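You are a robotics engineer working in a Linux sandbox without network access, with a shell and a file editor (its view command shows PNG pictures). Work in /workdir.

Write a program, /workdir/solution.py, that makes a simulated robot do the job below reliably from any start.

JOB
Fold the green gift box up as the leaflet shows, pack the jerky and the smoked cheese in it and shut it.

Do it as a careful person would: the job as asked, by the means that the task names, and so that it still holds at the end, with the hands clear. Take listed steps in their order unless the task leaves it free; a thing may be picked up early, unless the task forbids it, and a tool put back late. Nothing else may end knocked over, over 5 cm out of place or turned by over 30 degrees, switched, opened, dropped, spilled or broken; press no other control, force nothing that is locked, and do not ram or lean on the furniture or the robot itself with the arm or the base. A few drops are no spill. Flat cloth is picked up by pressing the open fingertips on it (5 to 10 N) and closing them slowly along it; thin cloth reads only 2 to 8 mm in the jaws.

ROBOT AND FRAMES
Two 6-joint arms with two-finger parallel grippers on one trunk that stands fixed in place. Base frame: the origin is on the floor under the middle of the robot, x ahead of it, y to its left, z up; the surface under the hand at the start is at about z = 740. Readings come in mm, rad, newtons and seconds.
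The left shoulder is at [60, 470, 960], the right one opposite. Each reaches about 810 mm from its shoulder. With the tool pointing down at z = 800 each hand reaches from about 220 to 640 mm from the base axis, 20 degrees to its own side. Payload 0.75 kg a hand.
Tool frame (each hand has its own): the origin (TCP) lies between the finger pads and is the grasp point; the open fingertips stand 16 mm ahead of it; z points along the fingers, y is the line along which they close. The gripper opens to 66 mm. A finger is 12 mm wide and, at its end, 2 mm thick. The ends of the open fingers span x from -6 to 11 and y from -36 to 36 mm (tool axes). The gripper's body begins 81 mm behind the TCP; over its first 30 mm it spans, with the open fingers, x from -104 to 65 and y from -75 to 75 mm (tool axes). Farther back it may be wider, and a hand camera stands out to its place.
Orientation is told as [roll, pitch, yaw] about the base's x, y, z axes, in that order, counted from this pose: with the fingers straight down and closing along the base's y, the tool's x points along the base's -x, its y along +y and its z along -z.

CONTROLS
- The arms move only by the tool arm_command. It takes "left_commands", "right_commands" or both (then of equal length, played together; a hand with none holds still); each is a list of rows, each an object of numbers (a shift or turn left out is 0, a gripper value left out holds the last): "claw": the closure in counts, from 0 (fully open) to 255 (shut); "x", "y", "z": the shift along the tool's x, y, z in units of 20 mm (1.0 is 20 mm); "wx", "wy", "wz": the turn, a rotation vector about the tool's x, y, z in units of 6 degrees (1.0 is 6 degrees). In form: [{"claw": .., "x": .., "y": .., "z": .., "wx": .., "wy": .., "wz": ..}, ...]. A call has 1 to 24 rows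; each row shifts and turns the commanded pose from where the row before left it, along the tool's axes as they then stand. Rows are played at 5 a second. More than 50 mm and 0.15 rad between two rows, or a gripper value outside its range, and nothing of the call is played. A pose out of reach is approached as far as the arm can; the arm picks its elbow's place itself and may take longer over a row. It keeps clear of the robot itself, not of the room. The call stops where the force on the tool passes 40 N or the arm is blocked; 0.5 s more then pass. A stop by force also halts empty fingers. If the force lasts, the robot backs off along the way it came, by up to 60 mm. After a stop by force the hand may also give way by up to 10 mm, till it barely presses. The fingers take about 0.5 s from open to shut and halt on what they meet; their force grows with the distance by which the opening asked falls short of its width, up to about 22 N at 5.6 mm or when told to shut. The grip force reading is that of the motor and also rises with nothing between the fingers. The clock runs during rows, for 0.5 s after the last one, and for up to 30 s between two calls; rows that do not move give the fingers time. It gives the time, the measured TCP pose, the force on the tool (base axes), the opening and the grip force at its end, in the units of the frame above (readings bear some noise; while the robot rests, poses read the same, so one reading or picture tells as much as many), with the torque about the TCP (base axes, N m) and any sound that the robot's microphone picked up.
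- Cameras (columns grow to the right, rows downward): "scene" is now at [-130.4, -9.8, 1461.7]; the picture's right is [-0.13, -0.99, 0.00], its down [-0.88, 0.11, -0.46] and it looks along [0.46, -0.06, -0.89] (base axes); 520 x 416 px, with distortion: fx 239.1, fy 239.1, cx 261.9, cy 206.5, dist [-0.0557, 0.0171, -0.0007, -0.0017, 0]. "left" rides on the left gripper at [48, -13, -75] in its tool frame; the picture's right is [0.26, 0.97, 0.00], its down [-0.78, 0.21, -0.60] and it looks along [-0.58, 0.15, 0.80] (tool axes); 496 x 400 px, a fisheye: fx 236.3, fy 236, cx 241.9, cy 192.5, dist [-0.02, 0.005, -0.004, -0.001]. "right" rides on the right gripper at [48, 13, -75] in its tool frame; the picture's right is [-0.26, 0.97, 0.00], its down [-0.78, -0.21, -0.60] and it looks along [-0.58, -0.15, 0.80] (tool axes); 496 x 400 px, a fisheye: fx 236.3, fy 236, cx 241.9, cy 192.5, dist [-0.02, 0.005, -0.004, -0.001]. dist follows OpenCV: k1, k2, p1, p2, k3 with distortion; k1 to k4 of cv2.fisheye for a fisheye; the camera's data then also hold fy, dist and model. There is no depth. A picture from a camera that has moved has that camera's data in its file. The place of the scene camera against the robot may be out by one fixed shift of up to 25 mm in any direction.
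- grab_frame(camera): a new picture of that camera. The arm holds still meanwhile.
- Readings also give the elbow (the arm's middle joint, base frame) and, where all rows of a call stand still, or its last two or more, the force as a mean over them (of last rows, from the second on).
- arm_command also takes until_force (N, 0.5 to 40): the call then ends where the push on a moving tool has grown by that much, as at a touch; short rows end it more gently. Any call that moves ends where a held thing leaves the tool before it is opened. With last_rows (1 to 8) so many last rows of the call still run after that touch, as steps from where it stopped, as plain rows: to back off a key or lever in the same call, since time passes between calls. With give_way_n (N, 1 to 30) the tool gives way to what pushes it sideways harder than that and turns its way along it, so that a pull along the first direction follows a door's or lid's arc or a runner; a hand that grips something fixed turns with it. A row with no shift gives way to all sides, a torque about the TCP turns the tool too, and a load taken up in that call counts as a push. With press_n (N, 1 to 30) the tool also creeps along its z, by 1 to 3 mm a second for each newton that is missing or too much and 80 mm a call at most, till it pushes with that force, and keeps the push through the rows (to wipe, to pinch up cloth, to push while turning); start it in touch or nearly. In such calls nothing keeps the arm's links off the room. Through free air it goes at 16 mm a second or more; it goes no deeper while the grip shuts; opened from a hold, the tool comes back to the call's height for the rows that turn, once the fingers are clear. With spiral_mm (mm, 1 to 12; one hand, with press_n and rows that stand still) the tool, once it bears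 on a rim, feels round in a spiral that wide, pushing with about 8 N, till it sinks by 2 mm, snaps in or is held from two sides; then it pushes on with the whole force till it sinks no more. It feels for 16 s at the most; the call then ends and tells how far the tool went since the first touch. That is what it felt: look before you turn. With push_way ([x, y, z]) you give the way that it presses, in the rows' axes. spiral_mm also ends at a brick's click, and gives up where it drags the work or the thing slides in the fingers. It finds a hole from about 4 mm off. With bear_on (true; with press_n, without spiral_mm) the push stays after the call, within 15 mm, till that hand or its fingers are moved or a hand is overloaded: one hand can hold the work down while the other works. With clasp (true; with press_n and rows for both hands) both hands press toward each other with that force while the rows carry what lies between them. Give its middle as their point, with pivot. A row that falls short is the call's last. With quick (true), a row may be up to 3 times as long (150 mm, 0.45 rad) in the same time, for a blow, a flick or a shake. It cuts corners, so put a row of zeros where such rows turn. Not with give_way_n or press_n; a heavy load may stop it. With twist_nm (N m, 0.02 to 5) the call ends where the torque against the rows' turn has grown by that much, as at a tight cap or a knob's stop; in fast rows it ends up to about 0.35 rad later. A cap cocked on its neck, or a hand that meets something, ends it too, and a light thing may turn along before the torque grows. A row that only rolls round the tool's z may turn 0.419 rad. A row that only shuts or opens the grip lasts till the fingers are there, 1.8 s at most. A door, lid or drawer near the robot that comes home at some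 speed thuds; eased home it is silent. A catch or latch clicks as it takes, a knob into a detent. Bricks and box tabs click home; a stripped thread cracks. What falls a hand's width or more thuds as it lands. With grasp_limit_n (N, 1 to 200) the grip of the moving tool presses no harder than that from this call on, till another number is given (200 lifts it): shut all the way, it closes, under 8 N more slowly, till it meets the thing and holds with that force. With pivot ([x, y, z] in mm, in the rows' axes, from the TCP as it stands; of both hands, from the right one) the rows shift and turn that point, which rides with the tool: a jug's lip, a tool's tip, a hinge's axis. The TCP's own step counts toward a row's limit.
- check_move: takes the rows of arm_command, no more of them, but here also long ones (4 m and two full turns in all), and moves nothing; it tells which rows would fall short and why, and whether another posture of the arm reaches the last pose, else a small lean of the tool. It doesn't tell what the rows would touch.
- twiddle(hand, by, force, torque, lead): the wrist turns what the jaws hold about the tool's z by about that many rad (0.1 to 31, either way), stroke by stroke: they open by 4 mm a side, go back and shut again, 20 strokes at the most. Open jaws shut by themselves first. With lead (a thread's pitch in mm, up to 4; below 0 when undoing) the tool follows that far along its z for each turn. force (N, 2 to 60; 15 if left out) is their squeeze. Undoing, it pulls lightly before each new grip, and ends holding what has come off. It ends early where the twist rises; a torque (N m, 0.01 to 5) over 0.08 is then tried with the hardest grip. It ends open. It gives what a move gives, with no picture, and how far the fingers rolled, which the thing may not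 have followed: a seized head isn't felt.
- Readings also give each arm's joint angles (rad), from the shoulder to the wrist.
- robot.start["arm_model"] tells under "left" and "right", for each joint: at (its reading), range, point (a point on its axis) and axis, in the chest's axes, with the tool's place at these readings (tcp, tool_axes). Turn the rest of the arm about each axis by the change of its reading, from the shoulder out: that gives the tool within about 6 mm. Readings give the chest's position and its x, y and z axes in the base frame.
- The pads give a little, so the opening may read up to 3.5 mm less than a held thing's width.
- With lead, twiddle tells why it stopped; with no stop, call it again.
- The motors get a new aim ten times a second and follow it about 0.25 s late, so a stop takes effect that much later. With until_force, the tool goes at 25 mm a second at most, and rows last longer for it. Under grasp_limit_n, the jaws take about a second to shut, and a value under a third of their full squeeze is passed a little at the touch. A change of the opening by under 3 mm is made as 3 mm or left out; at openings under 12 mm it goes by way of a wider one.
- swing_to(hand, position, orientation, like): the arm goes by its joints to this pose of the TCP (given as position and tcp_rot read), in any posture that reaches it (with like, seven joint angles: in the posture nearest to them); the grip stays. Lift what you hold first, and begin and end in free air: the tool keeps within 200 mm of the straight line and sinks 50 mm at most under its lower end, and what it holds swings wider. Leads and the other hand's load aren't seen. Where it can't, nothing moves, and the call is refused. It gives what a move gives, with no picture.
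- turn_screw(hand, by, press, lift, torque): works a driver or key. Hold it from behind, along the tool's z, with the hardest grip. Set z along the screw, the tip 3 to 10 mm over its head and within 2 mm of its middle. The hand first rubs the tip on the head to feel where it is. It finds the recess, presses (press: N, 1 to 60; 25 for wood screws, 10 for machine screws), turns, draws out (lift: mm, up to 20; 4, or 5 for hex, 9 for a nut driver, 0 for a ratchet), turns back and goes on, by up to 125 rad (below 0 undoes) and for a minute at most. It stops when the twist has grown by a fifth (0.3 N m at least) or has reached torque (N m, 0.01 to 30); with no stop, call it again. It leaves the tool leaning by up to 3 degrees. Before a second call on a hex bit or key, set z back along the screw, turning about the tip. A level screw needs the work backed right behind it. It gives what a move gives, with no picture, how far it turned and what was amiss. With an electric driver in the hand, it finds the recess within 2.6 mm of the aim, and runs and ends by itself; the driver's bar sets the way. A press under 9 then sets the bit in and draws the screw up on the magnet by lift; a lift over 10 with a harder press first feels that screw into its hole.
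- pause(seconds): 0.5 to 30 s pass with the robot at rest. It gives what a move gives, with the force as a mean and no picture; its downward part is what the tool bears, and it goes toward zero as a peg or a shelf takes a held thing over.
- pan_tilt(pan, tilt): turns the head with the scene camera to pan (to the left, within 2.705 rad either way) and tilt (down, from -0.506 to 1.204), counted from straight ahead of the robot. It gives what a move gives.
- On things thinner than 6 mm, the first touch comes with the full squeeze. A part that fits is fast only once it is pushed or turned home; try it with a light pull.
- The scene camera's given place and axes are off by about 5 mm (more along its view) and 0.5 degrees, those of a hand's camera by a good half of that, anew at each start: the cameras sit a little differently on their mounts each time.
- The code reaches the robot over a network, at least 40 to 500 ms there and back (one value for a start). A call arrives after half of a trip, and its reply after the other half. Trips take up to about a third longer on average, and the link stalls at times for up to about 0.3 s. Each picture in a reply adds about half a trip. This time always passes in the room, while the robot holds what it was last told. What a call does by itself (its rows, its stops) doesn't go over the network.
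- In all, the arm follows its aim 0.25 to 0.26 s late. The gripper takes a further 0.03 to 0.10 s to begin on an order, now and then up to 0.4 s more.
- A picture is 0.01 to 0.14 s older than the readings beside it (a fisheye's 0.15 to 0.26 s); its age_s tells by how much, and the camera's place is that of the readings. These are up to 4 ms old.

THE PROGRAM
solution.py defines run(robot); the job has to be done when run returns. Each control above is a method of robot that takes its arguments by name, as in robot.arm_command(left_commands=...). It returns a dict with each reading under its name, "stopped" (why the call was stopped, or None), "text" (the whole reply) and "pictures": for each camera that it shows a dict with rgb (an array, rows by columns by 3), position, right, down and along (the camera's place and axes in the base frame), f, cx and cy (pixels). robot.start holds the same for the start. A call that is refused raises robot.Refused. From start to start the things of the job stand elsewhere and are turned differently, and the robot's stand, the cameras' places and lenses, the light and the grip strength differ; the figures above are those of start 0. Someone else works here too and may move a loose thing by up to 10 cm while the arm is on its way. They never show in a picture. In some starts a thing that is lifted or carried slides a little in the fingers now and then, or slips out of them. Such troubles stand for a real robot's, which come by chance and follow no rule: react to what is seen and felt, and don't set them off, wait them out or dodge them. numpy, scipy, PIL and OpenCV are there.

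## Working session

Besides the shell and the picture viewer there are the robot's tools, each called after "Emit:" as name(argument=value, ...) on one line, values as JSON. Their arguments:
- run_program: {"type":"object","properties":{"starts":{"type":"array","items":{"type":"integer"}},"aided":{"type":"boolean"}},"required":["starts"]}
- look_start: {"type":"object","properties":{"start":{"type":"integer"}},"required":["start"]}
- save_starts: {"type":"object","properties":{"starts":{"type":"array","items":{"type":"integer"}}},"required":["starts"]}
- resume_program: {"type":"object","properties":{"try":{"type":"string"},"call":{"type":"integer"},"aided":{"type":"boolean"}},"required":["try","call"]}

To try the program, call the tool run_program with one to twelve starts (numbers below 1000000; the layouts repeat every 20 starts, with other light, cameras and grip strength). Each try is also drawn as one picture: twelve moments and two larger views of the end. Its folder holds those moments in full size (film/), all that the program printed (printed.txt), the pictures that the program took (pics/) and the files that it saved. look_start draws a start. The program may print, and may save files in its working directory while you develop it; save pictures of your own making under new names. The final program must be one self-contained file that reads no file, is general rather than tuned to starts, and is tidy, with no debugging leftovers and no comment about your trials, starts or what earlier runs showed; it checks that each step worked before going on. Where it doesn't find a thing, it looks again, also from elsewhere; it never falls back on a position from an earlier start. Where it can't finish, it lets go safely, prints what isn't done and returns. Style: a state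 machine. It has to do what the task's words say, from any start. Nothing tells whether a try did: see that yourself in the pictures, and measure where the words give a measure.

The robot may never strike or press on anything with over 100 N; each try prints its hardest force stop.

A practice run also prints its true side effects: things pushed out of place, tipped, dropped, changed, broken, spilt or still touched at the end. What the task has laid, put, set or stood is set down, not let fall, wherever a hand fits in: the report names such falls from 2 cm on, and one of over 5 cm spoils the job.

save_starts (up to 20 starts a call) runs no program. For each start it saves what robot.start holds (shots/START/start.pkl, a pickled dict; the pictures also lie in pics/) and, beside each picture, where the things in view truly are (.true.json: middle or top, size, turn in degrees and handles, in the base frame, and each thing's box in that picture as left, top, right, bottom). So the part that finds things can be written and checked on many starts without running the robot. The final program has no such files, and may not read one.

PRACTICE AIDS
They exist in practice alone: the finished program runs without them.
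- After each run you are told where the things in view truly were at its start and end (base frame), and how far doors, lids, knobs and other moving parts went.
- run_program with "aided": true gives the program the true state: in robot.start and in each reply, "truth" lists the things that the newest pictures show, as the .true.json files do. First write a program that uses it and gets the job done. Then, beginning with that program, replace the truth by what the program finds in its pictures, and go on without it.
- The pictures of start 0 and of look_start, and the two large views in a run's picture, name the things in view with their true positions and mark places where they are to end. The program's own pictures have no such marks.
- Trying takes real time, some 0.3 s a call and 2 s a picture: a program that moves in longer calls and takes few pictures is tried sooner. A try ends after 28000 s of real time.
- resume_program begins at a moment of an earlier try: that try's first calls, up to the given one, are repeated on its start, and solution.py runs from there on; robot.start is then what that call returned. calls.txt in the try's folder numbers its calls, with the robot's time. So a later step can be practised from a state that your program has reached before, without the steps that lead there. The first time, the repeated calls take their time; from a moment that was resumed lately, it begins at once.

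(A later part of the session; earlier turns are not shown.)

```bash
cd /workdir && sed -n 1,430p dev/parts/4_job.py
```

```text
# ---------------------------------------------------------------- the job

def facing(azimuth, lean_azimuth=0, lean=0):
    """Tool axes whose camera looks down toward an azimuth, the wrist then leaning as told."""
    return turn(heading(lean_azimuth + 90), lean) @ tool(-Z, heading(azimuth + 90))


def over_front(u, v, z, lean, gap, force=NO_FORCE, pitch=0, finger=-1):
    """A way for the right hand, leaning back from the front wall, by its outer or inner fingertip."""
    axes = leaning(-90, lean, V)
    return by_finger(vec(u, v, z), turn(axes[:, 1], -pitch) @ axes, gap, finger, force)


def astride_front(u, z, gap, down=0, pitch=6, tilt=0):
    """A way astride the finished front wall, which may tip the box about the wall's foot."""
    way, tipped, foot = over_front(u, -78.3 - gap / 2, z, 0, gap, -down * Z, pitch), turn(U, tilt), -83.1 * V
    return way._replace(point=foot + tipped @ (way.point - foot), axes=tipped @ way.axes)


def behind_lid(v, z, elevation, force=NO_FORCE):
    """A way for the open left hand behind the lid, by its upper fingertip."""
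    return by_finger(vec(0, v, z), from_behind(elevation), OPEN, -1, force)


def against_lid(ajar, reach, elevation, force=NO_FORCE):
    """The same with that fingertip on the lid, which stands ajar by so many degrees."""
    point = on_lid(90, 90 - ajar, 134.7 + reach) - 2.5 * rising(270 - ajar)
    return behind_lid(point[1], point[2], elevation, force)


def footprint(pack, place, margin_along=0, margin_across=0):
    """Points that cover a pack lying at x, y, yaw."""
    along = np.linspace(-1, 1, 15)[:, None, None] * (pack.length / 2 + margin_along) * heading(place[2])
    across = np.linspace(-1, 1, 9)[None, :, None] * (pack.width / 2 + margin_across) * heading(place[2] + 90)
    return (vec(*place[:2], 0) + along + across).reshape(-1, 3)


class Job:
    """The state machine. A state is a method and its arguments.

    A state that ends leads on to the next one of STATES, or to the one that it returns. One
    that raises Trouble is tried again after the hands have let go, up to TRIES times.
    """

    STATES = [
        ("find_blank",), ("calibrate", "right"), ("calibrate", "left"), ("lay_out",), ("make_room",),
        ("loosen_inner_wall",), ("raise_side", FAR), ("raise_side", NEAR),
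        ("fold_ears", FAR), ("fold_ears", NEAR),
        ("crease_front",), ("roll_front",), ("latch_front",),
        ("raise_back",), ("fold_wing", NEAR), ("fold_wing", FAR), ("fold_flap",),
        ("pack", "smoked cheese"), ("pack", "jerky"), ("shut_lid",), ("press_lid",),
    ]
    TRIES = 4
    RESTS = {"left": Way(vec(290, 420, 220), facing(-20), gap=OPEN),
             "right": Way(vec(310, -320, 200), facing(50), gap=OPEN)}

    def __init__(self, robot):
        self.rig = Rig(robot)
        self.box = self.rig.estimate
        self.left, self.right = self.rig.arms
        self.leaflet = None
        self.latched = False

    def run(self, state=STATES[0]):
        tries = Counter()
        while state:
            tries[state] += 1
            if tries[state] > self.TRIES:
                undone = self.STATES[self.STATES.index(state):]
                print("Not done:", ", ".join(" ".join(map(str, s)) for s in undone))
                return
            try:
                following = self.STATES[self.STATES.index(state) + 1:] + [None]
                state = getattr(self, state[0])(*state[1:]) or following[0]
            except Trouble as trouble:
                print(f"{state[0]}: {trouble}")
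                self.let_go()
        print("The box is folded, packed and shut.")

    # ---- what all states use

    def let_go(self):
        """Opens both hands, draws them back along their fingers and takes them out of the way."""
        rig = self.rig
        for arm in rig.arms:
            try:
                arm.pressing = False
                rig.open(arm, min(OPEN, max(arm.opening + 12, 24)))
                here = rig.here(arm)
                if here.point[2] < 200:
                    rig.go(arm, [shifted(here, -60 * here.axes[:, 2])], 20)
                rig.take_up(arm)
                self.rest(arm)
            except Trouble as trouble:
                print(f"letting go: {trouble}")

    def rest(self, arm):
        """Takes a hand up and to its own side, out of the scene camera's way."""
        self.rig.use(vec(0, 0, 0))
        way, here = self.RESTS[arm.name], self.rig.here(arm)
        if here.point[2] < 110:
            self.rig.lift(arm, 110 - here.point[2])
        self.rig.travel(arm, way, wait=0)
        self.rig.use(self.box.pose)

    def look(self, arm, way=None, unsure=(), needed=True):
        """Finds the box with a hand's camera, from a way if one is given, else with the scene camera."""
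        rig = self.rig
        if way is not None:
            rig.travel(arm, way)
        rig.pause(0.5)
        found = self.box.observe(rig.picture(arm.name), unsure)
        if needed and not found and not self.box.observe(rig.picture("scene"), unsure):
            raise Trouble("the box is not to be seen")
        rig.use(self.box.pose)
        return found

    def approach(self, arm, way, unsure=()):
        """Looks from a way near the box, and anew as long as the box turns out to have moved."""
        for _ in range(3):
            before = self.box.pose
            self.box.expect_pose(before)
            self.look(arm, way, unsure)
            if np.linalg.norm((self.box.pose - before) * [1, 1, 2]) < 20:
                return
        raise Trouble("the box does not lie still")

    def overlook(self, unsure=()):
        """Looks down on the whole box with the left hand."""
        self.approach(self.left, Way(vec(-50, 90, 150), facing(-55), gap=OPEN), unsure)

    def is_at(self, x, y):
        return bool(np.all(np.abs(self.box.pose - [x, y, 0]) < [7, 12, 4]))

    @property
    def work_x(self):
        """How far from the robot the box is worked on, with room for the hands before the leaflet."""
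        return np.clip(self.leaflet - 172, 330, 368)

    # ---- finding things and learning the arms' errors

    def find_blank(self):
        rig = self.rig
        for arm in rig.arms:
            rig.take_up(arm)
            self.rest(arm)
        self.box.expect_pose(vec(380, 100, 0))
        if not self.box.observe(rig.picture("scene"), anywhere=True):
            rig.use(vec(0, 0, 0))
            rig.travel(self.left, Way(vec(290, 180, 300), facing(-30)))
            rig.pause(0.5)
            if not self.box.observe(rig.picture("left"), anywhere=True):
                raise Trouble("the blank is not to be seen")

    def calibrate(self, hand):
        """Looks at the flat blank from many sides with one hand, then touches it."""
        rig, arm = self.rig, self.left if hand == "left" else self.right
        if arm is self.left:
            middle = max(self.box.pose[1] + 90, 120)
            views = [(290, 150, 220, facing(-50)), (280, 0, 140, facing(10)), (330, -70, 130, facing(80)),
                     (300, 150, 120, facing(0, 90, 50)), (330, 130, 120, facing(-90, 90, -10)),
                     (360, 140, 120, facing(-170, 90, 40)), (370, 0, 130, facing(-170))]
        else:
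            middle = min(self.box.pose[1] - 130, -60)
            views = [(300, -80, 220, facing(60)), (290, 40, 130, facing(10)), (330, 130, 130, facing(-60, -100, 20)),
                     (290, 0, 100, facing(0, -90, 45)), (330, -20, 110, facing(90, -90, 10)),
                     (370, 20, 110, facing(160, -90, 35)), (370, 20, 130, facing(140))]
        seen = 0
        for x, y, z, axes in views:
            rig.use(vec(0, middle, 0))
            seen += self.look(arm, Way(vec(x, y, z), axes), needed=False)
        if seen < 4:
            raise Trouble(f"the {hand} camera saw too little of the blank")
        self.set_finger_on_blank(arm)
        rig.lift(arm, 60)
        self.rest(arm)

    def set_finger_on_blank(self, arm):
        """Presses the left fingertips on the flat lid or the right ones on the flat front wall."""
        rig = self.rig
        v, axes = (200, tool(-Z, U)) if arm is self.left else (-110, leaning(-110, 28, -U))
        rig.use(self.box.pose)
        u = np.clip(350 - rig.to_base(Way(v * V, axes))[0][0], -55, 55)
        self.look(arm, Way(vec(u, v, 90), rig.rotation.T @ axes, gap=OPEN))
        way = Way(vec(u, v, CARD), rig.rotation.T @ axes, gap=0)
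        rig.go(arm, [shifted(way, 50 * Z)], wait=0)
        rig.press(arm, way, 10)
        self.box.touched(arm.name, arm.q, TABLE + CARD + 5 * abs(axes[2, 0]))

    def find_leaflet(self):
        """The x of the foot of the leaflet that stands behind the box."""
        view, xs = self.rig.picture("scene"), np.arange(420.0, 700, 3)
        paper = self.box.from_above(view, view.white, xs, np.arange(0.0, 400, 8), 0) > 0.6
        paper = cv2.erode(paper.astype(np.uint8), np.ones((3, 1)), anchor=(0, 0))
        feet = np.where(paper.any(0), xs[paper.argmax(0)], xs[-1])
        return np.percentile(feet, 12)

    # ---- moving the box

    def drag_blank(self, x, y):
        """Slides the flat blank over the table with a fingertip of each hand."""
        rig, force = self.rig, 10
        for arm in rig.arms:
            self.set_finger_on_blank(arm)
        start, goal = self.box.pose, vec(x, y, 0)
        count = int(np.linalg.norm((goal - start) * [1, 1, 3.5]) / 12) + 1
        paths = []
        for arm in rig.arms:
            rig.use(start)
            spot, (last, axes), path = rig.felt(arm), arm.tip(arm.aim), []
            for t in np.arange(1, count + 1) / count:
                rig.use(start + (goal - start) * t)
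                point = rig.to_base(Way(spot, axes))[0]
                path.append(Way(point - TABLE * Z, axes, force * (0.45 * unit((point - last) * [1, 1, 0] + 1e-9) - Z)))
                last, arm.pressing = point, False
            paths.append(path + [path[-1]._replace(force=-force * Z), path[-1]._replace(force=NO_FORCE)])
        rig.use(vec(0, 0, 0))
        self.box.expect_pose(goal)
        rig.go_both(*paths, wait=0)
        rig.go_both(*([shifted(rig.here(arm), 80 * Z)] for arm in rig.arms), wait=0)
        rig.use(goal)

    def carry_by_side(self, x, y):
        """Shifts the half folded box with the left hand, by a side that is up."""
        rig, left = self.rig, self.left
        su = NEAR if self.box.angle(("side", NEAR)) > 70 else FAR
        way = Way(vec(su * 87, 30, 28), tool(-Z, su * U))
        rig.travel(left, shifted(way, 55 * Z)._replace(gap=50), wait=0)
        rig.go(left, [way])
        if rig.grip(left, 15) < 1:
            raise Trouble("the side is not between the fingers")
        rig.go(left, [shifted(way, 3 * Z)], wait=0)
        self.box.expect_pose(vec(x, y, 0))
        rig.use(self.box.pose)
        rig.go(left, [shifted(way, 3 * Z), way], 15)
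        rig.open(left, 50)
        rig.lift(left, 55)

    def carry_by_front(self, x, y):
        """Shifts the box by its front wall, which the right hand holds."""
        rig = self.rig
        way = rig.here(self.right)
        self.box.expect_pose(vec(x, y, 0))
        rig.go(self.right, [way], wait=0)
        rig.use(self.box.pose)
        rig.go(self.right, [way], 15)

    def bring_to(self, x, y, unsure=()):
        """Looks at the open box and shifts it until it lies square at x, y."""
        for _ in range(3):
            self.overlook(unsure)
            if self.is_at(x, y):
                return
            if self.box.angle(("side", FAR)) > 70:
                self.carry_by_side(x, y)
            else:
                self.drag_blank(x, y)
                self.rest(self.right)
        raise Trouble("the box does not stay where it is put")

    def side_station(self, su):
        """The far side is folded well before the leaflet, the near one well off the robot's base."""
        return (np.clip(self.leaflet - 185, 310, 385) if su == FAR else 387), 170

    def lay_out(self):
        self.leaflet = self.find_leaflet()
        self.bring_to(*self.side_station(FAR))
        self.rest(self.left)
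        self.look(self.right, Way(vec(-40, -250, 100), leaning(-90, 40, V), gap=OPEN), needed=False)
        self.rest(self.right)
        self.box.observe(self.rig.picture("scene"))
        self.box.end_calibration()

    # ---- the sides and their ears

    def lever_up(self, hinge, outward, length, jaws, start, top, inset=7):
        """Bends a flat panel up: one fingertip presses inside its hinge, the other tips its edge."""
        rig, left, force = self.rig, self.left, 18

        def rolled(roll, gap):
            across = cos(roll) * outward + sin(roll) * Z
            axes = tool(sin(roll) * outward - cos(roll) * Z, jaws * across)
            return by_finger(hinge - inset * outward + CARD * Z, axes, gap, -jaws, -force * Z)

        angles = np.arange(start, 110.0)
        along, up = length * cos(angles) + inset, length * sin(angles) - CARD / 2
        depth = along[0] * sin(2) + up[0] * cos(2)
        gaps = np.sqrt(along ** 2 + up ** 2 - depth ** 2)
        rolls = np.degrees(np.arctan2(up, along) - np.arctan2(depth, gaps))
        rig.press(left, rolled(-2, OPEN)._replace(force=NO_FORCE), force)
        rig.go(left, [rolled(-2, gap) for gap in np.linspace(OPEN, np.interp(-2, rolls, gaps), 4)[1:]],
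               wait=2, grasp_limit_n=10)
        rig.go(left, [rolled(roll, np.interp(roll, rolls, gaps)) for roll in np.linspace(-2, top, top // 4 + 2)[1:]], wait=3)
        rig.go(left, [rig.here(left)._replace(force=-f * Z, gap=OPEN) for f in (12, 4)], wait=0)
        left.pressing = False
        rig.go(left, [shifted(rolled(roll, OPEN), min(8, 4 + 4 * i) * Z)._replace(force=NO_FORCE)
                      for i, roll in enumerate(np.linspace(top, -2, top // 6 + 2))], angle=0.14, wait=0)

    def loosen_inner_wall(self):
        """Bends the inner wall up a little, so that a finger can get under it later."""
        self.bring_to(*self.side_station(FAR))
        hinge = INNER_HINGE * V
        self.approach(self.left, Way(hinge + [0, -26, 90], tool(-Z, V), gap=OPEN))
        self.lever_up(hinge, -V, INNER_HEIGHT, -1, 0, 30, inset=8)
        self.lever_up(hinge, -V, INNER_HEIGHT, -1, 7, 42, inset=8)
        self.rig.lift(self.left, 80)
        self.box.expect("inner", 16)

    def sweep_side(self, su, start, top=152):
        """Pushes a side over with the outer fingertip, so far that it springs back to upright."""
        rig, left, outward = self.rig, self.left, su * U
        hinge, axes = su * SIDE_HINGE * U + 50 * V, tool(-Z, outward)

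        def pushing(angle, share=1):
            normal, force = cos(angle) * Z - sin(angle) * outward, np.interp(angle, [start, start + 10, 90, 132, 150], [1, 3, 3, 5, 9])
            if angle <= 90:
                point = (SIDE_HEIGHT * cos(angle) + 1.5) * outward + max(3, SIDE_HEIGHT * sin(angle) - 13) * Z
                return by_finger(hinge + point, axes, OPEN, 1, -share * force * outward)
            point = (SIDE_HEIGHT - 13) * (cos(angle) * outward + sin(angle) * Z) + 1.5 * (Z - normal)
            return by_finger(hinge + point, axes, OPEN, 1, share * force * normal)

        def reached():
            point = rig.felt(left) + OPEN / 2 * outward - hinge - 1.5 * Z
            return np.degrees(np.arctan2(point[2], point @ outward)) + 2

        aim = top - 3
        rig.go(left, [pushing(a) for a in np.linspace(start, 90, 8)], 10)
        rig.go(left, [pushing(a) for a in np.linspace(100, aim, 5)], 10)
        for _ in range(3):
            if top - reached() > 1.5:
                aim += min(top - reached(), 8)
                rig.go(left, [pushing(aim)])
        rig.pause(3)
        clear = by_finger(hinge + 16 * outward + (SIDE_HEIGHT + 15) * Z, axes, OPEN, 1)
        rig.go(left, [pushing(a, 0) for a in (130, 110, 90)] + [clear], 15, wait=0)

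    def raise_side(self, su):
        rig, side, outward = self.rig, ("side", su), su * U
        hinge, hold = su * SIDE_HINGE * U + 50 * V, Way(vec(0, -65, CARD), leaning(-105, 40, V), gap=0)
        self.bring_to(*self.side_station(su), unsure=[side])
        rig.travel(self.left, Way(hinge + 25 * outward + 90 * Z, tool(-Z, outward), gap=OPEN), wait=0)
        rig.travel(self.right, shifted(hold, 67 * Z), wait=0)
        rig.press(self.right, hold, 20)
        self.approach(self.left, Way(hinge + 25 * outward + 90 * Z, tool(-Z, outward), gap=OPEN))
        angle = self.box.angle(side)
        if angle < 18:
            if angle < 7:
                self.lever_up(hinge, outward, SIDE_HEIGHT, 1, 0, 24)
            self.lever_up(hinge, outward, SIDE_HEIGHT, 1, max(angle, 11), 36)
            angle = 20
        else:
            beside = hinge + (SIDE_HEIGHT * cos(angle) + 10) * outward
            rig.go(self.left, [by_finger(beside + z * Z, tool(-Z, outward), OPEN, 1)
                               for z in (70, max(5, SIDE_HEIGHT * sin(angle) - 14))], 15)
        self.sweep_side(su, min(angle + 5, 80))
        self.box.expect(side, 88)
        for sv in (FRONT, BACK):
            self.box.expect(("ear", su, sv), -25, 10)
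        rig.lift(self.right, 60)
        rig.travel(self.right, shifted(hold, vec(0, -160, 80)), wait=0)
        self.overlook([side])
        if self.box.angle(side) < 80:
            raise Trouble(f"a side stands at only {self.box.angle(side):.0f} degrees")

    def fold_ear(self, su, sv, top=152):
        rig, left, ear = self.rig, self.left, ("ear", su, sv)

        def holding(angle, up=0, gap=None):
            along = cos(angle) * sv * V - sin(angle) * su * U
            return Way(vec(su * SIDE_HINGE, sv * EAR_HINGE, 32 + up) + 34 * along, tool(-Z, np.cross(su * along, Z)), gap=gap)

        start = max(self.box.angle(ear), -20)
        rig.travel(left, holding(start, 45, 50), wait=0)
        rig.go(left, [holding(start)])
        if rig.grip(left, 15) < 1:
            raise Trouble("an ear is not between the fingers")
        rig.go(left, [holding(a) for a in np.linspace(start, top, int((top - start) / 8) + 2)[1:]], angle=0.142)
        rig.pause(3)
        held = left.opening > 1
        rig.go(left, [holding(a) for a in np.linspace(top, 90, 9)[1:]], angle=0.142, wait=0)
        rig.open(left, 40)
        rig.lift(left, 45)
        self.box.expect(ear, 85 if held else 40, 3 if held else 20)
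        if not held:
            raise Trouble("an ear slipped out of the fingers")

    def fold_ears(self, su):
        rig, ears = self.rig, [("ear", su, sv) for sv in (FRONT, BACK)]
        self.bring_to(self.work_x, 170, unsure=ears)
        hold = Way(vec(max(-su * 65, 290 - self.work_x), -178, CARD), leaning(-85, 29, heading(-su * 42)), gap=0)
        rig.travel(self.right, shifted(hold, 50 * Z), wait=0)
        rig.press(self.right, hold, 18)
        for ear in ears:
            if self.box.angle(ear) < 78:
                self.fold_ear(*ear[1:])
        self.box.expect("inner", 7)
        rig.lift(self.right, 50)
        rig.go(self.right, [shifted(rig.here(self.right), vec(su * 40, -90, 40))], wait=0)

    # ---- the double front wall

    def hold_floor(self):
        way = Way(vec(12, 22, CARD), leaning(90, 33, V), gap=0)
        if not self.left.pressing:
            self.rig.travel(self.left, shifted(way, 87 * Z), wait=0)
            self.rig.press(self.left, way, 24)

    def look_at_front(self):
        self.approach(self.right, Way(vec(-40, -240, 110), leaning(-90, 35, V), gap=OPEN), ["front", "inner"])

    def crease_front(self):
        """Gets under the inner wall, creases it on the table and lifts the front wall by it."""
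        rig, right = self.rig, self.right
        self.bring_to(self.work_x, 115 - 0.7 * (self.work_x - 345))
        self.hold_floor()
        self.look_at_front()

        def under(front, gap=26, force=NO_FORCE):
            return over_front(*on_inner_wall(front, 3, 11, 22), 44, gap, force)

        def holding(front, slope, force=NO_FORCE, reach=22):
            return Way(on_inner_wall(front, 0, slope - front, reach, 0), leaning(-90, 90 - slope, V), force)

        rig.travel(right, over_front(0, -205, 50, 44, 26), wait=0)
        rig.go(right, [over_front(0, -205, 14, 44, 26), over_front(0, -202, 1, 44, 26)], 10)
        rig.go(right, [over_front(0, -168, 1, 44, 26, V)] + [under(f, force=2 * rising(80 - f)) for f in (8, 20, 30)], 9)
        rig.go(right, [under(30, gap) for gap in (14, 3, 0)], wait=3, grasp_limit_n=200)
        if right.opening < 1:
            raise Trouble("the inner wall is not between the fingers")
        rig.go(right, [holding(15, 44), holding(0, 44), holding(0, 44, -10 * Z)], 10)
```

```bash
cd /workdir && sed -n 430,860p dev/parts/4_job.py
```

```text
        rig.go(right, [holding(15, 44), holding(0, 44), holding(0, 44, -10 * Z)], 10)
        rig.go(right, [holding(0, slope, -10 * Z) for slope in np.linspace(44, 98, 8)[1:]], angle=0.142)
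        rig.pause(2)
        rig.go(right, [holding(f, 96, 3 * rising(90 - f), 27) for f in range(0, 71, 14)], 12)
        rig.pause(2)
        rig.go(right, [holding(52, 92, reach=27), holding(34, 88, reach=27)], 16, wait=0)
        rig.open(right, 27)
        rig.lift(right, 40)
        self.box.expect("front", 33, 8)
        self.box.expect("inner", 53, 8)

    def roll_front(self):
        """Rolls the inner wall over the ears into the box and squeezes the double wall shut."""
        rig, right, u = self.rig, self.right, 64
        self.hold_floor()
        self.look_at_front()
        if self.box.angle("front") + self.box.angle("inner") < 50:
            return ("crease_front",)

        def behind(v, z, lean, gap, force=NO_FORCE):
            return over_front(u, v, z, lean, gap, force, finger=1)

        def spanning(front, top, inner, lean, force, reach=36, pitch=0):
            point, normal = on_inner_wall(front, top, inner, reach), rising(270 - front)
            gap = (1.5 - (point - FRONT_HINGE * V - 1.5 * Z) @ normal) / -(leaning(-90, lean, V)[:, 1] @ normal)
            return over_front(u, *point[1:], lean, min(gap, OPEN), force, pitch, finger=1)

        rig.go(right, [behind(-165, 108, 35, 40), behind(-160, 80, 50, 46), behind(-150, 68, 55, 46)], 20)
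        rig.go(right, [behind(-132, 70, 55, 46), behind(-105, 77, 55, 46, V), spanning(65, 4, 74, 54, 1.5 * V - Z),
                       spanning(76, 5, 76, 46, 1.5 * V - 2 * Z), spanning(85, 8, 80, 35, V - 3 * Z)], 8)
        rig.go(right, [spanning(*folds, V - 5 * Z, 38, pitch) for *folds, pitch in (
            (88, 10, 102, 26, 2), (89, 12, 120, 18, 5), (90, 26, 124, 10, 8), (90, 44, 122, 4, 9))], 6)
        rig.go(right, [astride_front(u, 20, 0, 3, 9)], wait=3, grasp_limit_n=200)
        if not 5 < right.opening < 13:
            raise Trouble(f"the front wall reads {right.opening:.0f} mm between the fingers")
        for hinge, angle in (("front", 90), ("top", 60), ("inner", 120)):
            self.box.expect(hinge, angle, 2)
        rig.lift(self.left, 20)
        rig.go(self.left, [shifted(rig.here(self.left), vec(-40, 60, 70))], wait=0)
        self.carry_by_front(self.work_x, 45)

    def latch_front(self):
        """Presses the wall's top down till the tabs click, while the right hand keeps it shut."""
        rig, left, right, u = self.rig, self.left, self.right, 64
        if not 5 < right.opening < 13:
            self.overlook()
            rig.travel(right, astride_front(u, 80, 56, pitch=9), wait=0)
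            rig.go(right, [astride_front(u, 20, 56, pitch=9)])
            rig.grip(right)
        rig.go(right, [astride_front(u, 20, 14, 1, 9), astride_front(u, 26, 14, 1, -8)])
        rig.go(right, [astride_front(u, 26, 0, 0, -8)], wait=4, grasp_limit_n=10)
        axes = leaning(180, 2, -U)
        self.approach(left, Way(vec(-70, 10, 110), axes, gap=OPEN))
        rig.go(left, [Way(vec(-78, -75, 80), axes, gap=0), Way(vec(-72, -75.5, 70), axes)])
        rig.go(left, [Way(vec(-72, -75.5, 60), axes)], 4)
        left.pressing, clicks = True, rig.clicks
        for force, z in ((12, 58.5), (19, 57), (24, 56), (28, 56), (31, 56)):
            rig.go_both([Way(vec(-72, -75.5, z), axes, -force * Z)],
                        [astride_front(u, 26 - force / 2.5, 0, 8, -8)], wait=3)
            if rig.clicks > clicks:
                break
        self.latched = rig.clicks > clicks
        rig.open(right, 24)
        rig.lift(left, 30)
        if not self.latched:
            raise Trouble("the tabs did not click")
        for hinge in ("front", "top", "inner"):
            self.box.expect(hinge, 90, 1)
        for su in (FAR, NEAR):
            for hinge in (("side", su), ("ear", su, FRONT)):
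                self.box.expect(hinge, 89.5, 1)
        rig.go(left, [shifted(rig.here(left), vec(20, 190, 70))], wait=0)
        rig.lift(right, 60)

    # ---- the back wall and the lid

    def clamp_front(self, down=14):
        """Holds the box by the middle of its front wall and presses it on the table."""
        rig, right = self.rig, self.right
        if not 5 < right.opening < 13:
            rig.travel(right, astride_front(10, 80, 36), wait=0)
            rig.go(right, [astride_front(10, 18, 36)])
            if not 5 < rig.grip(right) < 13:
                raise Trouble("the front wall is not between the fingers")
        rig.go(right, [astride_front(10, 18 - down / 7, 0, down)])

    def release_front(self):
        if self.right.opening < 13:
            self.rig.open(self.right, 24)
            self.rig.lift(self.right, 80)

    def look_at_lid(self, unsure=("back",)):
        self.approach(self.left, Way(vec(-60, 250, 230), facing(-40), gap=OPEN), unsure)

    def hold_box_at(self, y, x=None):
        """Looks at the box and has the right hand hold it square at its place."""
        x = x or self.work_x
        self.look_at_lid()
        if not self.is_at(x, y):
            self.clamp_front(0)
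            self.carry_by_front(x, y)
            self.look_at_lid()
        self.clamp_front()

    def raise_back(self):
        """Tips the box to get a finger under the lid, and lifts the back wall upright by it."""
        rig, left, right = self.rig, self.left, self.right
        self.hold_box_at(45)

        def under(back, lid, elevation):
            return by_finger(on_lid(back, lid, 285) - 1.5 * rising(elevation + 90), from_behind(elevation), OPEN, 1)

        rig.travel(left, Way(vec(0, 375, 125), from_behind(25), gap=OPEN), wait=0)
        tilt = np.clip(15 - 0.6 * self.box.angle("back"), 0, 15)
        rig.go(right, [astride_front(10, 18, 0, 5, tilt=tilt)], angle=0.06, wait=2)
        rig.go(left, [Way(vec(0, 345, 100), from_behind(25)), Way(vec(0, 285, 85), from_behind(25))])
        rig.go(right, [astride_front(10, 18, 0, 5), astride_front(10, 16, 0, 14)], angle=0.06)
        rig.go(left, [under(*pose) for pose in (
            (12, 6, 35), (25, 14, 50), (40, 18, 62), (58, 18, 70), (72, 18, 76), (86, 18, 80))], 25)
        rig.pause(2)
        rig.go(left, [under(*pose) for pose in ((65, 10, 68), (45, 4, 55), (36, 0, 42))], 25, wait=0)
        rig.go(left, [shifted(rig.here(left), 70 * rising(45))], wait=0)
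        self.box.expect("back", 38)
        self.box.expect("lid", 0, 2)
        self.look_at_lid()
        if self.box.angle("back") < 28:
            raise Trouble("the back wall has not stayed up")

    def fold_wing(self, su, top=156, slant=33):
        """Turns a wing in two grips; the second is slanted to keep the fingers off the lid."""
        rig, left, wing = self.rig, self.left, ("wing", su)
        self.hold_box_at(45, max(self.work_x, 358) if su == NEAR else self.work_x)
        back, lid, start = self.box.angle("back"), self.box.angle("lid"), self.box.angle(wing)
        along, normal = rising(back + lid), rising(back + lid + 90)

        def holding(angle, slanted=0, off=0, gap=None):
            out = cos(angle) * su * U + sin(angle) * normal
            wrist = cos(slanted * slant) * along + sin(slanted * slant) * out
            point = on_lid(back, lid, 245 + 3 * slanted) + su * WING_HINGE * U + (35 - 2 * slanted) * out
            return Way(point + off * wrist, tool(-wrist, np.cross(out, along)), gap=gap)

        def pinch():
            if rig.grip(left) < 1:
                raise Trouble("a wing is not between the fingers")

        rig.travel(left, holding(start, off=100, gap=40), wait=0)
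        rig.go(left, [holding(start)])
        if start < 70:
            pinch()
            rig.go(left, [holding(a) for a in [*np.arange(start + 8, 88, 8), 88, 80, 72]], angle=0.142, wait=0)
            start = 72
            self.box.expect(wing, 45, 15)
        rig.go(left, [holding(start, gap=14), holding(start), holding(start, 1)], angle=0.142, wait=0)
        pinch()
        rig.go(left, [holding(a, 1) for a in np.linspace(start, top, 12)[1:]], angle=0.142)
        rig.pause(4)
        rig.go(left, [holding(a, 1) for a in np.linspace(top, 90, 9)[1:]], angle=0.142, wait=0)
        rig.open(left, 24)
        rig.go(left, [holding(90, 1, 50), shifted(holding(90, 1, 50), 50 * along)], wait=0)
        self.box.expect(wing, 86)
        self.box.expect("flap", -15, 10)
        self.box.expect("back", back, 2)
        self.look_at_lid([wing])
        if self.box.angle(wing) < 75:
            raise Trouble(f"a wing stands at only {self.box.angle(wing):.0f} degrees")

    def fold_flap(self, top=122, low=18):
        rig, left = self.rig, self.left
        self.hold_box_at(45)
        back, lid, start = self.box.angle("back"), self.box.angle("lid"), max(self.box.angle("flap"), -12)

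        def holding(back_wall, angle, off=0, gap=None):
            slope = back_wall + lid + angle
            return Way(on_lid(back_wall, lid, FLAP_HINGE) + (14 + off) * rising(slope), from_behind(slope), gap=gap)

        rig.travel(left, holding(back, start, 70, 50), wait=0)
        rig.go(left, [holding(back, start)])
        if rig.grip(left) < 1:
            raise Trouble("the flap is not between the fingers")
        rig.go(left, [holding(np.interp(a, [start, start + 85], [back, low]), a)
                      for a in np.linspace(start, top, 18)[1:]], angle=0.142)
        rig.pause(3)
        rig.go(left, [holding(np.interp(a, [68, top], [back, low]), a) for a in np.linspace(top, 68, 7)[1:]],
               angle=0.142, wait=0)
        rig.open(left, 24)
        rig.go(left, [holding(back, 68, 50)], wait=0)
        self.box.expect("flap", 68)
        self.box.expect("back", 33)
        self.look_at_lid(["back", "flap"])
        if self.box.angle("flap") < 45:
            raise Trouble("the flap has not stayed up")
        self.carry_by_front(self.work_x, -5)
        self.release_front()
        self.rest(left)

    # ---- the food

    def grasp_axes(self, place, leans=((0, 0), (0, 10), (15, 0), (30, 0), (30, 10), (42, 0), (42, 12))):
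        """The most upright tool axes with which the right hand can take a pack at x, y, yaw."""
        point = vec(*place[:2], TABLE + 7)
        inward = unit((self.right.chain.points[0] - point) * [1, 1, 0])
        along = heading(place[2]) * np.sign(heading(place[2]) @ inward)
        across = np.cross(Z, along)
        for pitch, roll in leans:
            for sign in (1, -1):
                axes = turn(along, sign * roll) @ turn(across, pitch) @ tool(-Z, -across)
                if self.can_hold(point, axes):
                    return axes
        return None

    def can_hold(self, point, axes):
        """Whether the right hand has room and reach to spare for a pose in the base frame."""
        outward = unit((point - self.right.chain.points[0]) * [1, 1, 0])
        body = point + np.array([(x, y, -97) for x in (-104, 65) for y in (-75, 75)]) @ axes.T
        return (np.all((body[:, 0] > PLATE_EDGE + 35) | (body[:, 2] > PLATE_TOP + 35))
                and self.right.joints(point + 25 * outward, axes) is not None)

    def search_table(self, name):
        """Finds a pack on the table with the scene camera, or else with the right hand's."""
        rig, corners = self.rig, ((220, -480), (700, 120))
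        self.rest(self.right)
        score, place = self.box.find_pack(rig.picture("scene"), name, *corners)
        for way in (Way(vec(320, -280, 260), facing(30)), Way(vec(400, -150, 260), facing(-60))):
            if score < 0.27:
                rig.use(vec(0, 0, 0))
                rig.travel(self.right, way)
                rig.pause(0.5)
                score, place = self.box.find_pack(rig.picture("right"), name, *corners)
        if score < 0.27:
            raise Trouble(f"the {name} is not to be seen")
        return place

    def close_look(self, name, place):
        """Looks at a pack from close by and at a slant, against the glare of its film."""
        rig, right, best = self.rig, self.right, (0.27, None)
        rig.use(vec(0, 0, 0))
        for swing in (0, 60, -60):
            inward = unit((right.chain.points[0] - vec(*place[:2], 0)) * [1, 1, 0])
            azimuth = np.degrees(np.arctan2(-inward[1], -inward[0])) + swing
            spot = vec(*place[:2], 75) - 70 * heading(azimuth)
            spot += inward * max(0, np.linalg.norm((spot - right.chain.points[0])[:2]) - 560)
            rig.travel(right, Way(np.maximum(spot, [260, -450, 0]), facing(azimuth), gap=OPEN))
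            rig.pause(0.5)
            found = self.box.find_pack(rig.picture("right"), name, place[:2] - 120, place[:2] + 120)
            if found[0] > best[0] and np.linalg.norm(found[1][:2] - place[:2]) > 25:
                place, best = found[1], found
                continue
            best = max(best, found, key=lambda f: f[0])
            if best[0] > 0.55:
                break
        if best[1] is None:
            raise Trouble(f"the {name} is not where it was")
        return best[1]

    def pick(self, name, place, axes):
        rig, right = self.rig, self.right
        rig.use(vec(0, 0, 0))
        way = Way(vec(*place[:2], 7 + abs(axes[2, 1]) * 25), axes, gap=OPEN)
        rig.travel(right, shifted(way, 60 * Z), wait=0)
        rig.go(right, [shifted(way, 25 * Z), way], 20, wait=2)
        if abs(rig.grip(right, 6, wait=7) - PACKS[name].width) > 5:
            raise Trouble(f"the {name} is not between the fingers")
        rig.go(right, [shifted(way, 32 * Z)._replace(gap=0)], 15, wait=0, carrying=True)
        return way.point[2]

    def put(self, name, way):
        """Lowers the held pack onto what is under a way and lets it go."""
        rig, right, width = self.rig, self.right, PACKS[name].width
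        if right.opening < width - 6:
            raise Trouble(f"the {name} has slipped out of the fingers")
        rig.go(right, [shifted(way, 18 * Z)], 20, wait=0, carrying=True)
        rig.go(right, [way._replace(force=-2 * Z)], 6, carrying=True)
        rig.open(right, width + 9)
        rig.lift(right, 85)

    def in_the_way(self, name, place):
        """Whether a pack lies where the box or the hands will have to go."""
        x, y, _ = footprint(PACKS[name], place, 5, 5).T
        dx = x - self.work_x
        return np.any((y > -220) & (dx > -80) & (dx < 75) | (y > -125) & (abs(dx) < 130) | (y > -40) & (dx < 190))

    def set_aside(self, name, place):
        """Moves a pack to the nearest bare spot where it is out of the way and easy to take."""
        rig, pack = self.rig, PACKS[name]
        self.rest(self.right)
        view = rig.picture("scene")
        bare = view.woody & (view.light > -0.4) & (view.yellow < 0.14)
        place = self.close_look(name, place)
        axes, camera = self.grasp_axes(place), self.box.camera(view, self.box.x)[:2]
        if axes is None:
            raise Trouble(f"the {name} is out of reach")
        spots = [vec(x, y, place[2] + twist) for x in range(300, 521, 15) for y in range(-400, -159, 15)
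                 for twist in (0, 45, -45)]
        for spot in sorted(spots, key=lambda s: np.linalg.norm(s - place)):
            points = footprint(pack, spot, 12, 30)
            off = (points - vec(*place[:2], 0)) @ turn(Z, place[2])
            own = np.all(np.abs(off[:, :2]) < vec(pack.length, pack.width) / 2 + 16, 1)
            free = own | (view.sample(bare, view.project(points + TABLE * Z, *camera)) > 0.5)
            turned = turn(Z, spot[2] - place[2]) @ axes
            if (free.all() and not self.in_the_way(name, spot + [0, 8, 0])
                    and self.can_hold(vec(*spot[:2], TABLE + 7), turned)
                    and self.grasp_axes(spot, [(0, 0)]) is not None):
                way = Way(vec(*spot[:2], self.pick(name, place, axes) + 0.5), turned)
                rig.travel(self.right, shifted(way, 32 * Z), wait=0, carrying=True)
                self.put(name, way)
                return spot
        raise Trouble(f"there is no bare spot for the {name}")

    def make_room(self):
        for name in PACKS:
            place = self.search_table(name)
            if self.in_the_way(name, place):
                self.set_aside(name, place)
        self.rest(self.right)

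    def look_inside(self):
        """Looks into the open box with the right hand and tells where each pack lies in it."""
        rig = self.rig
        rig.use(self.box.pose)
        self.approach(self.right, Way(vec(0, -115, 130), facing(90, -90, -5), gap=OPEN), ["back"])
        view, middle, inside = self.rig.last_view, self.box.pose[:2], {}
        for name in PACKS:
            score, place = self.box.find_pack(view, name, middle - 70, middle + 70)
            if score > 0.2:
                inside[name] = place
        return inside

    def lies_well(self, name, place):
        """Whether a pack in the box leaves room for the wings and the flap."""
        u, v, _ = ((footprint(PACKS[name], place) - vec(*self.box.pose[:2], 0)) @ turn(Z, self.box.pose[2])).T
        return np.abs(u).max() < 75 and -64 < v.min() and v.max() < 80

    def pack(self, name):
        rig, right = self.rig, self.right
        place = self.look_inside().get(name)
        if place is None:
            place = self.search_table(name)
            if self.grasp_axes(place, [(0, 0)]) is None:
                place = self.set_aside(name, place)
            place = self.close_look(name, place)
        elif self.lies_well(name, place):
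            return
        axes = self.grasp_axes(place, [(0, 0)])
        if axes is None:
            raise Trouble(f"the {name} is out of reach")
        height = self.pick(name, place, axes)
        rig.use(self.box.pose)
        way, here = Way(vec(PACKS[name].slot, 6, height + CARD + 0.5), tool(-Z, -U)), rig.here(right)
        if here.point[1] < -175:
            rig.travel(right, Way(vec(here.point[0], -175, here.point[2]), here.axes), wait=0, carrying=True)
        rig.go(right, [shifted(rig.here(right), 40 * Z)], wait=0, carrying=True)
        rig.travel(right, shifted(way, 68 * Z), carrying=True)
        self.put(name, way)
        place = self.look_inside().get(name)
        if place is None or not self.lies_well(name, place):
            raise Trouble(f"the {name} does not lie as it should in the box")

    # ---- shutting the box

    def shut_lid(self):
        """The left hand brings the lid over, the right one backs the box and then tucks the flap in."""
        rig, left, right = self.rig, self.left, self.right
        self.hold_box_at(-5)

        def bearing(ajar, reach, elevation):
            return against_lid(ajar, reach, elevation, 3 * rising(270 - ajar))

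        def tucking(ajar, flap, off=0, force=0):
            slope = 180 - ajar + flap
            point = on_lid(90, 90 - ajar, FLAP_HINGE) + 25 * rising(slope) - (2.5 + off) * rising(slope + 90)
            return over_front(*point, 58, 0, force * rising(slope + 90), 4)

        def backing(z, lean, gap, force=0):
            return over_front(10, -83.5, z, lean, gap, force * V, 4)

        rig.travel(left, behind_lid(320, 150, 30), wait=0)
        rig.go(left, [behind_lid(280, 88, 25), behind_lid(215, 82, 25)])
        rig.go(left, [behind_lid(165, 100, 30), behind_lid(125, 118, 38),
                      against_lid(90, 68, 45), against_lid(84, 65, 46, -V)], 15)
        rig.go(right, [astride_front(10, 18, 0), backing(22, 0, 18), backing(38, 0, 18, 2), backing(39, 15, 20, 2),
                       backing(40, 32, 24, 3), backing(42, 48, 26, 3)], wait=0)
        rig.go(left, [bearing(74, 62, 48), bearing(64, 59, 50), bearing(56, 57, 52)], 8)
        rig.go(left, [bearing(48, 55, 54), bearing(44, 54, 55)], 5)
        rig.go(right, [over_front(10, -92, 52, 50, 26, pitch=4), over_front(0, -125, 75, 58, 0, pitch=4)], wait=0)
        rig.go(left, [bearing(36, 53, 55), bearing(28, 52, 55), bearing(22, 52, 55)], 5)
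        rig.go(right, [tucking(22, 60, 22), tucking(22, 66)], 10)
        rig.go_both([against_lid(22, 52, 55, -3 * Z - push * V) for push in (2, 4)],
                    [tucking(22, 85, 0, 3), tucking(22, 102, 0, 4), tucking(22, 116, 0, 5)], 5, wait=2)
        rig.go_both([against_lid(ajar, 52, 55, -4 * Z - 4 * V) for ajar in (19, 16, 13)],
                    [tucking(ajar, 94 + ajar, 0, 5) for ajar in (19, 16, 13)], 10, wait=2)
        rig.go_both([against_lid(13, 52, 55, -4 * Z)], [tucking(13, 100, 5), tucking(13, 100, 35)], 12)
        rig.go(left, [against_lid(7, 52, 55, -4 * Z)], wait=2)
        self.box.expect("back", 90, 1)
        self.box.expect("lid", 85, 4)
        self.box.expect("flap", 92, 2)
        for su in (FAR, NEAR):
            self.box.expect(("wing", su), 88, 1)
            self.box.expect(("ear", su, BACK), 89.5, 1)

    def press_lid(self):
        """Presses the lid down flush, and sees that it stays so with the hands away."""
        rig, right, axes = self.rig, self.right, leaning(-90, 30, V)
        rig.travel(right, Way(vec(0, -100, 120), axes, gap=0), wait=0)
        rig.go(right, [Way(vec(0, -58, 105), axes), Way(vec(0, -60, 70), axes, -2 * Z)])
        rig.lift(self.left, 60)
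        aim = 63
        for _ in range(5):
            rig.go(right, [Way(vec(0, -60, aim), axes, -4 * Z)], 4, wait=3)
            proud = rig.felt(right)[2] - 55.5
            if proud < 1:
                break
            aim -= min(0.8 * proud + 0.5, 5)
        rig.lift(right, 50)
        self.box.expect("lid", 90, 3)
        self.look(right, Way(vec(0, -200, 130), facing(90, -90, 10), gap=OPEN), ["lid"])
        for arm in rig.arms:
            self.rest(arm)
        if proud > 3 or self.box.angle("lid") < 84:
            raise Trouble("the lid is not down")


def run(robot):
    Job(robot).run()
```

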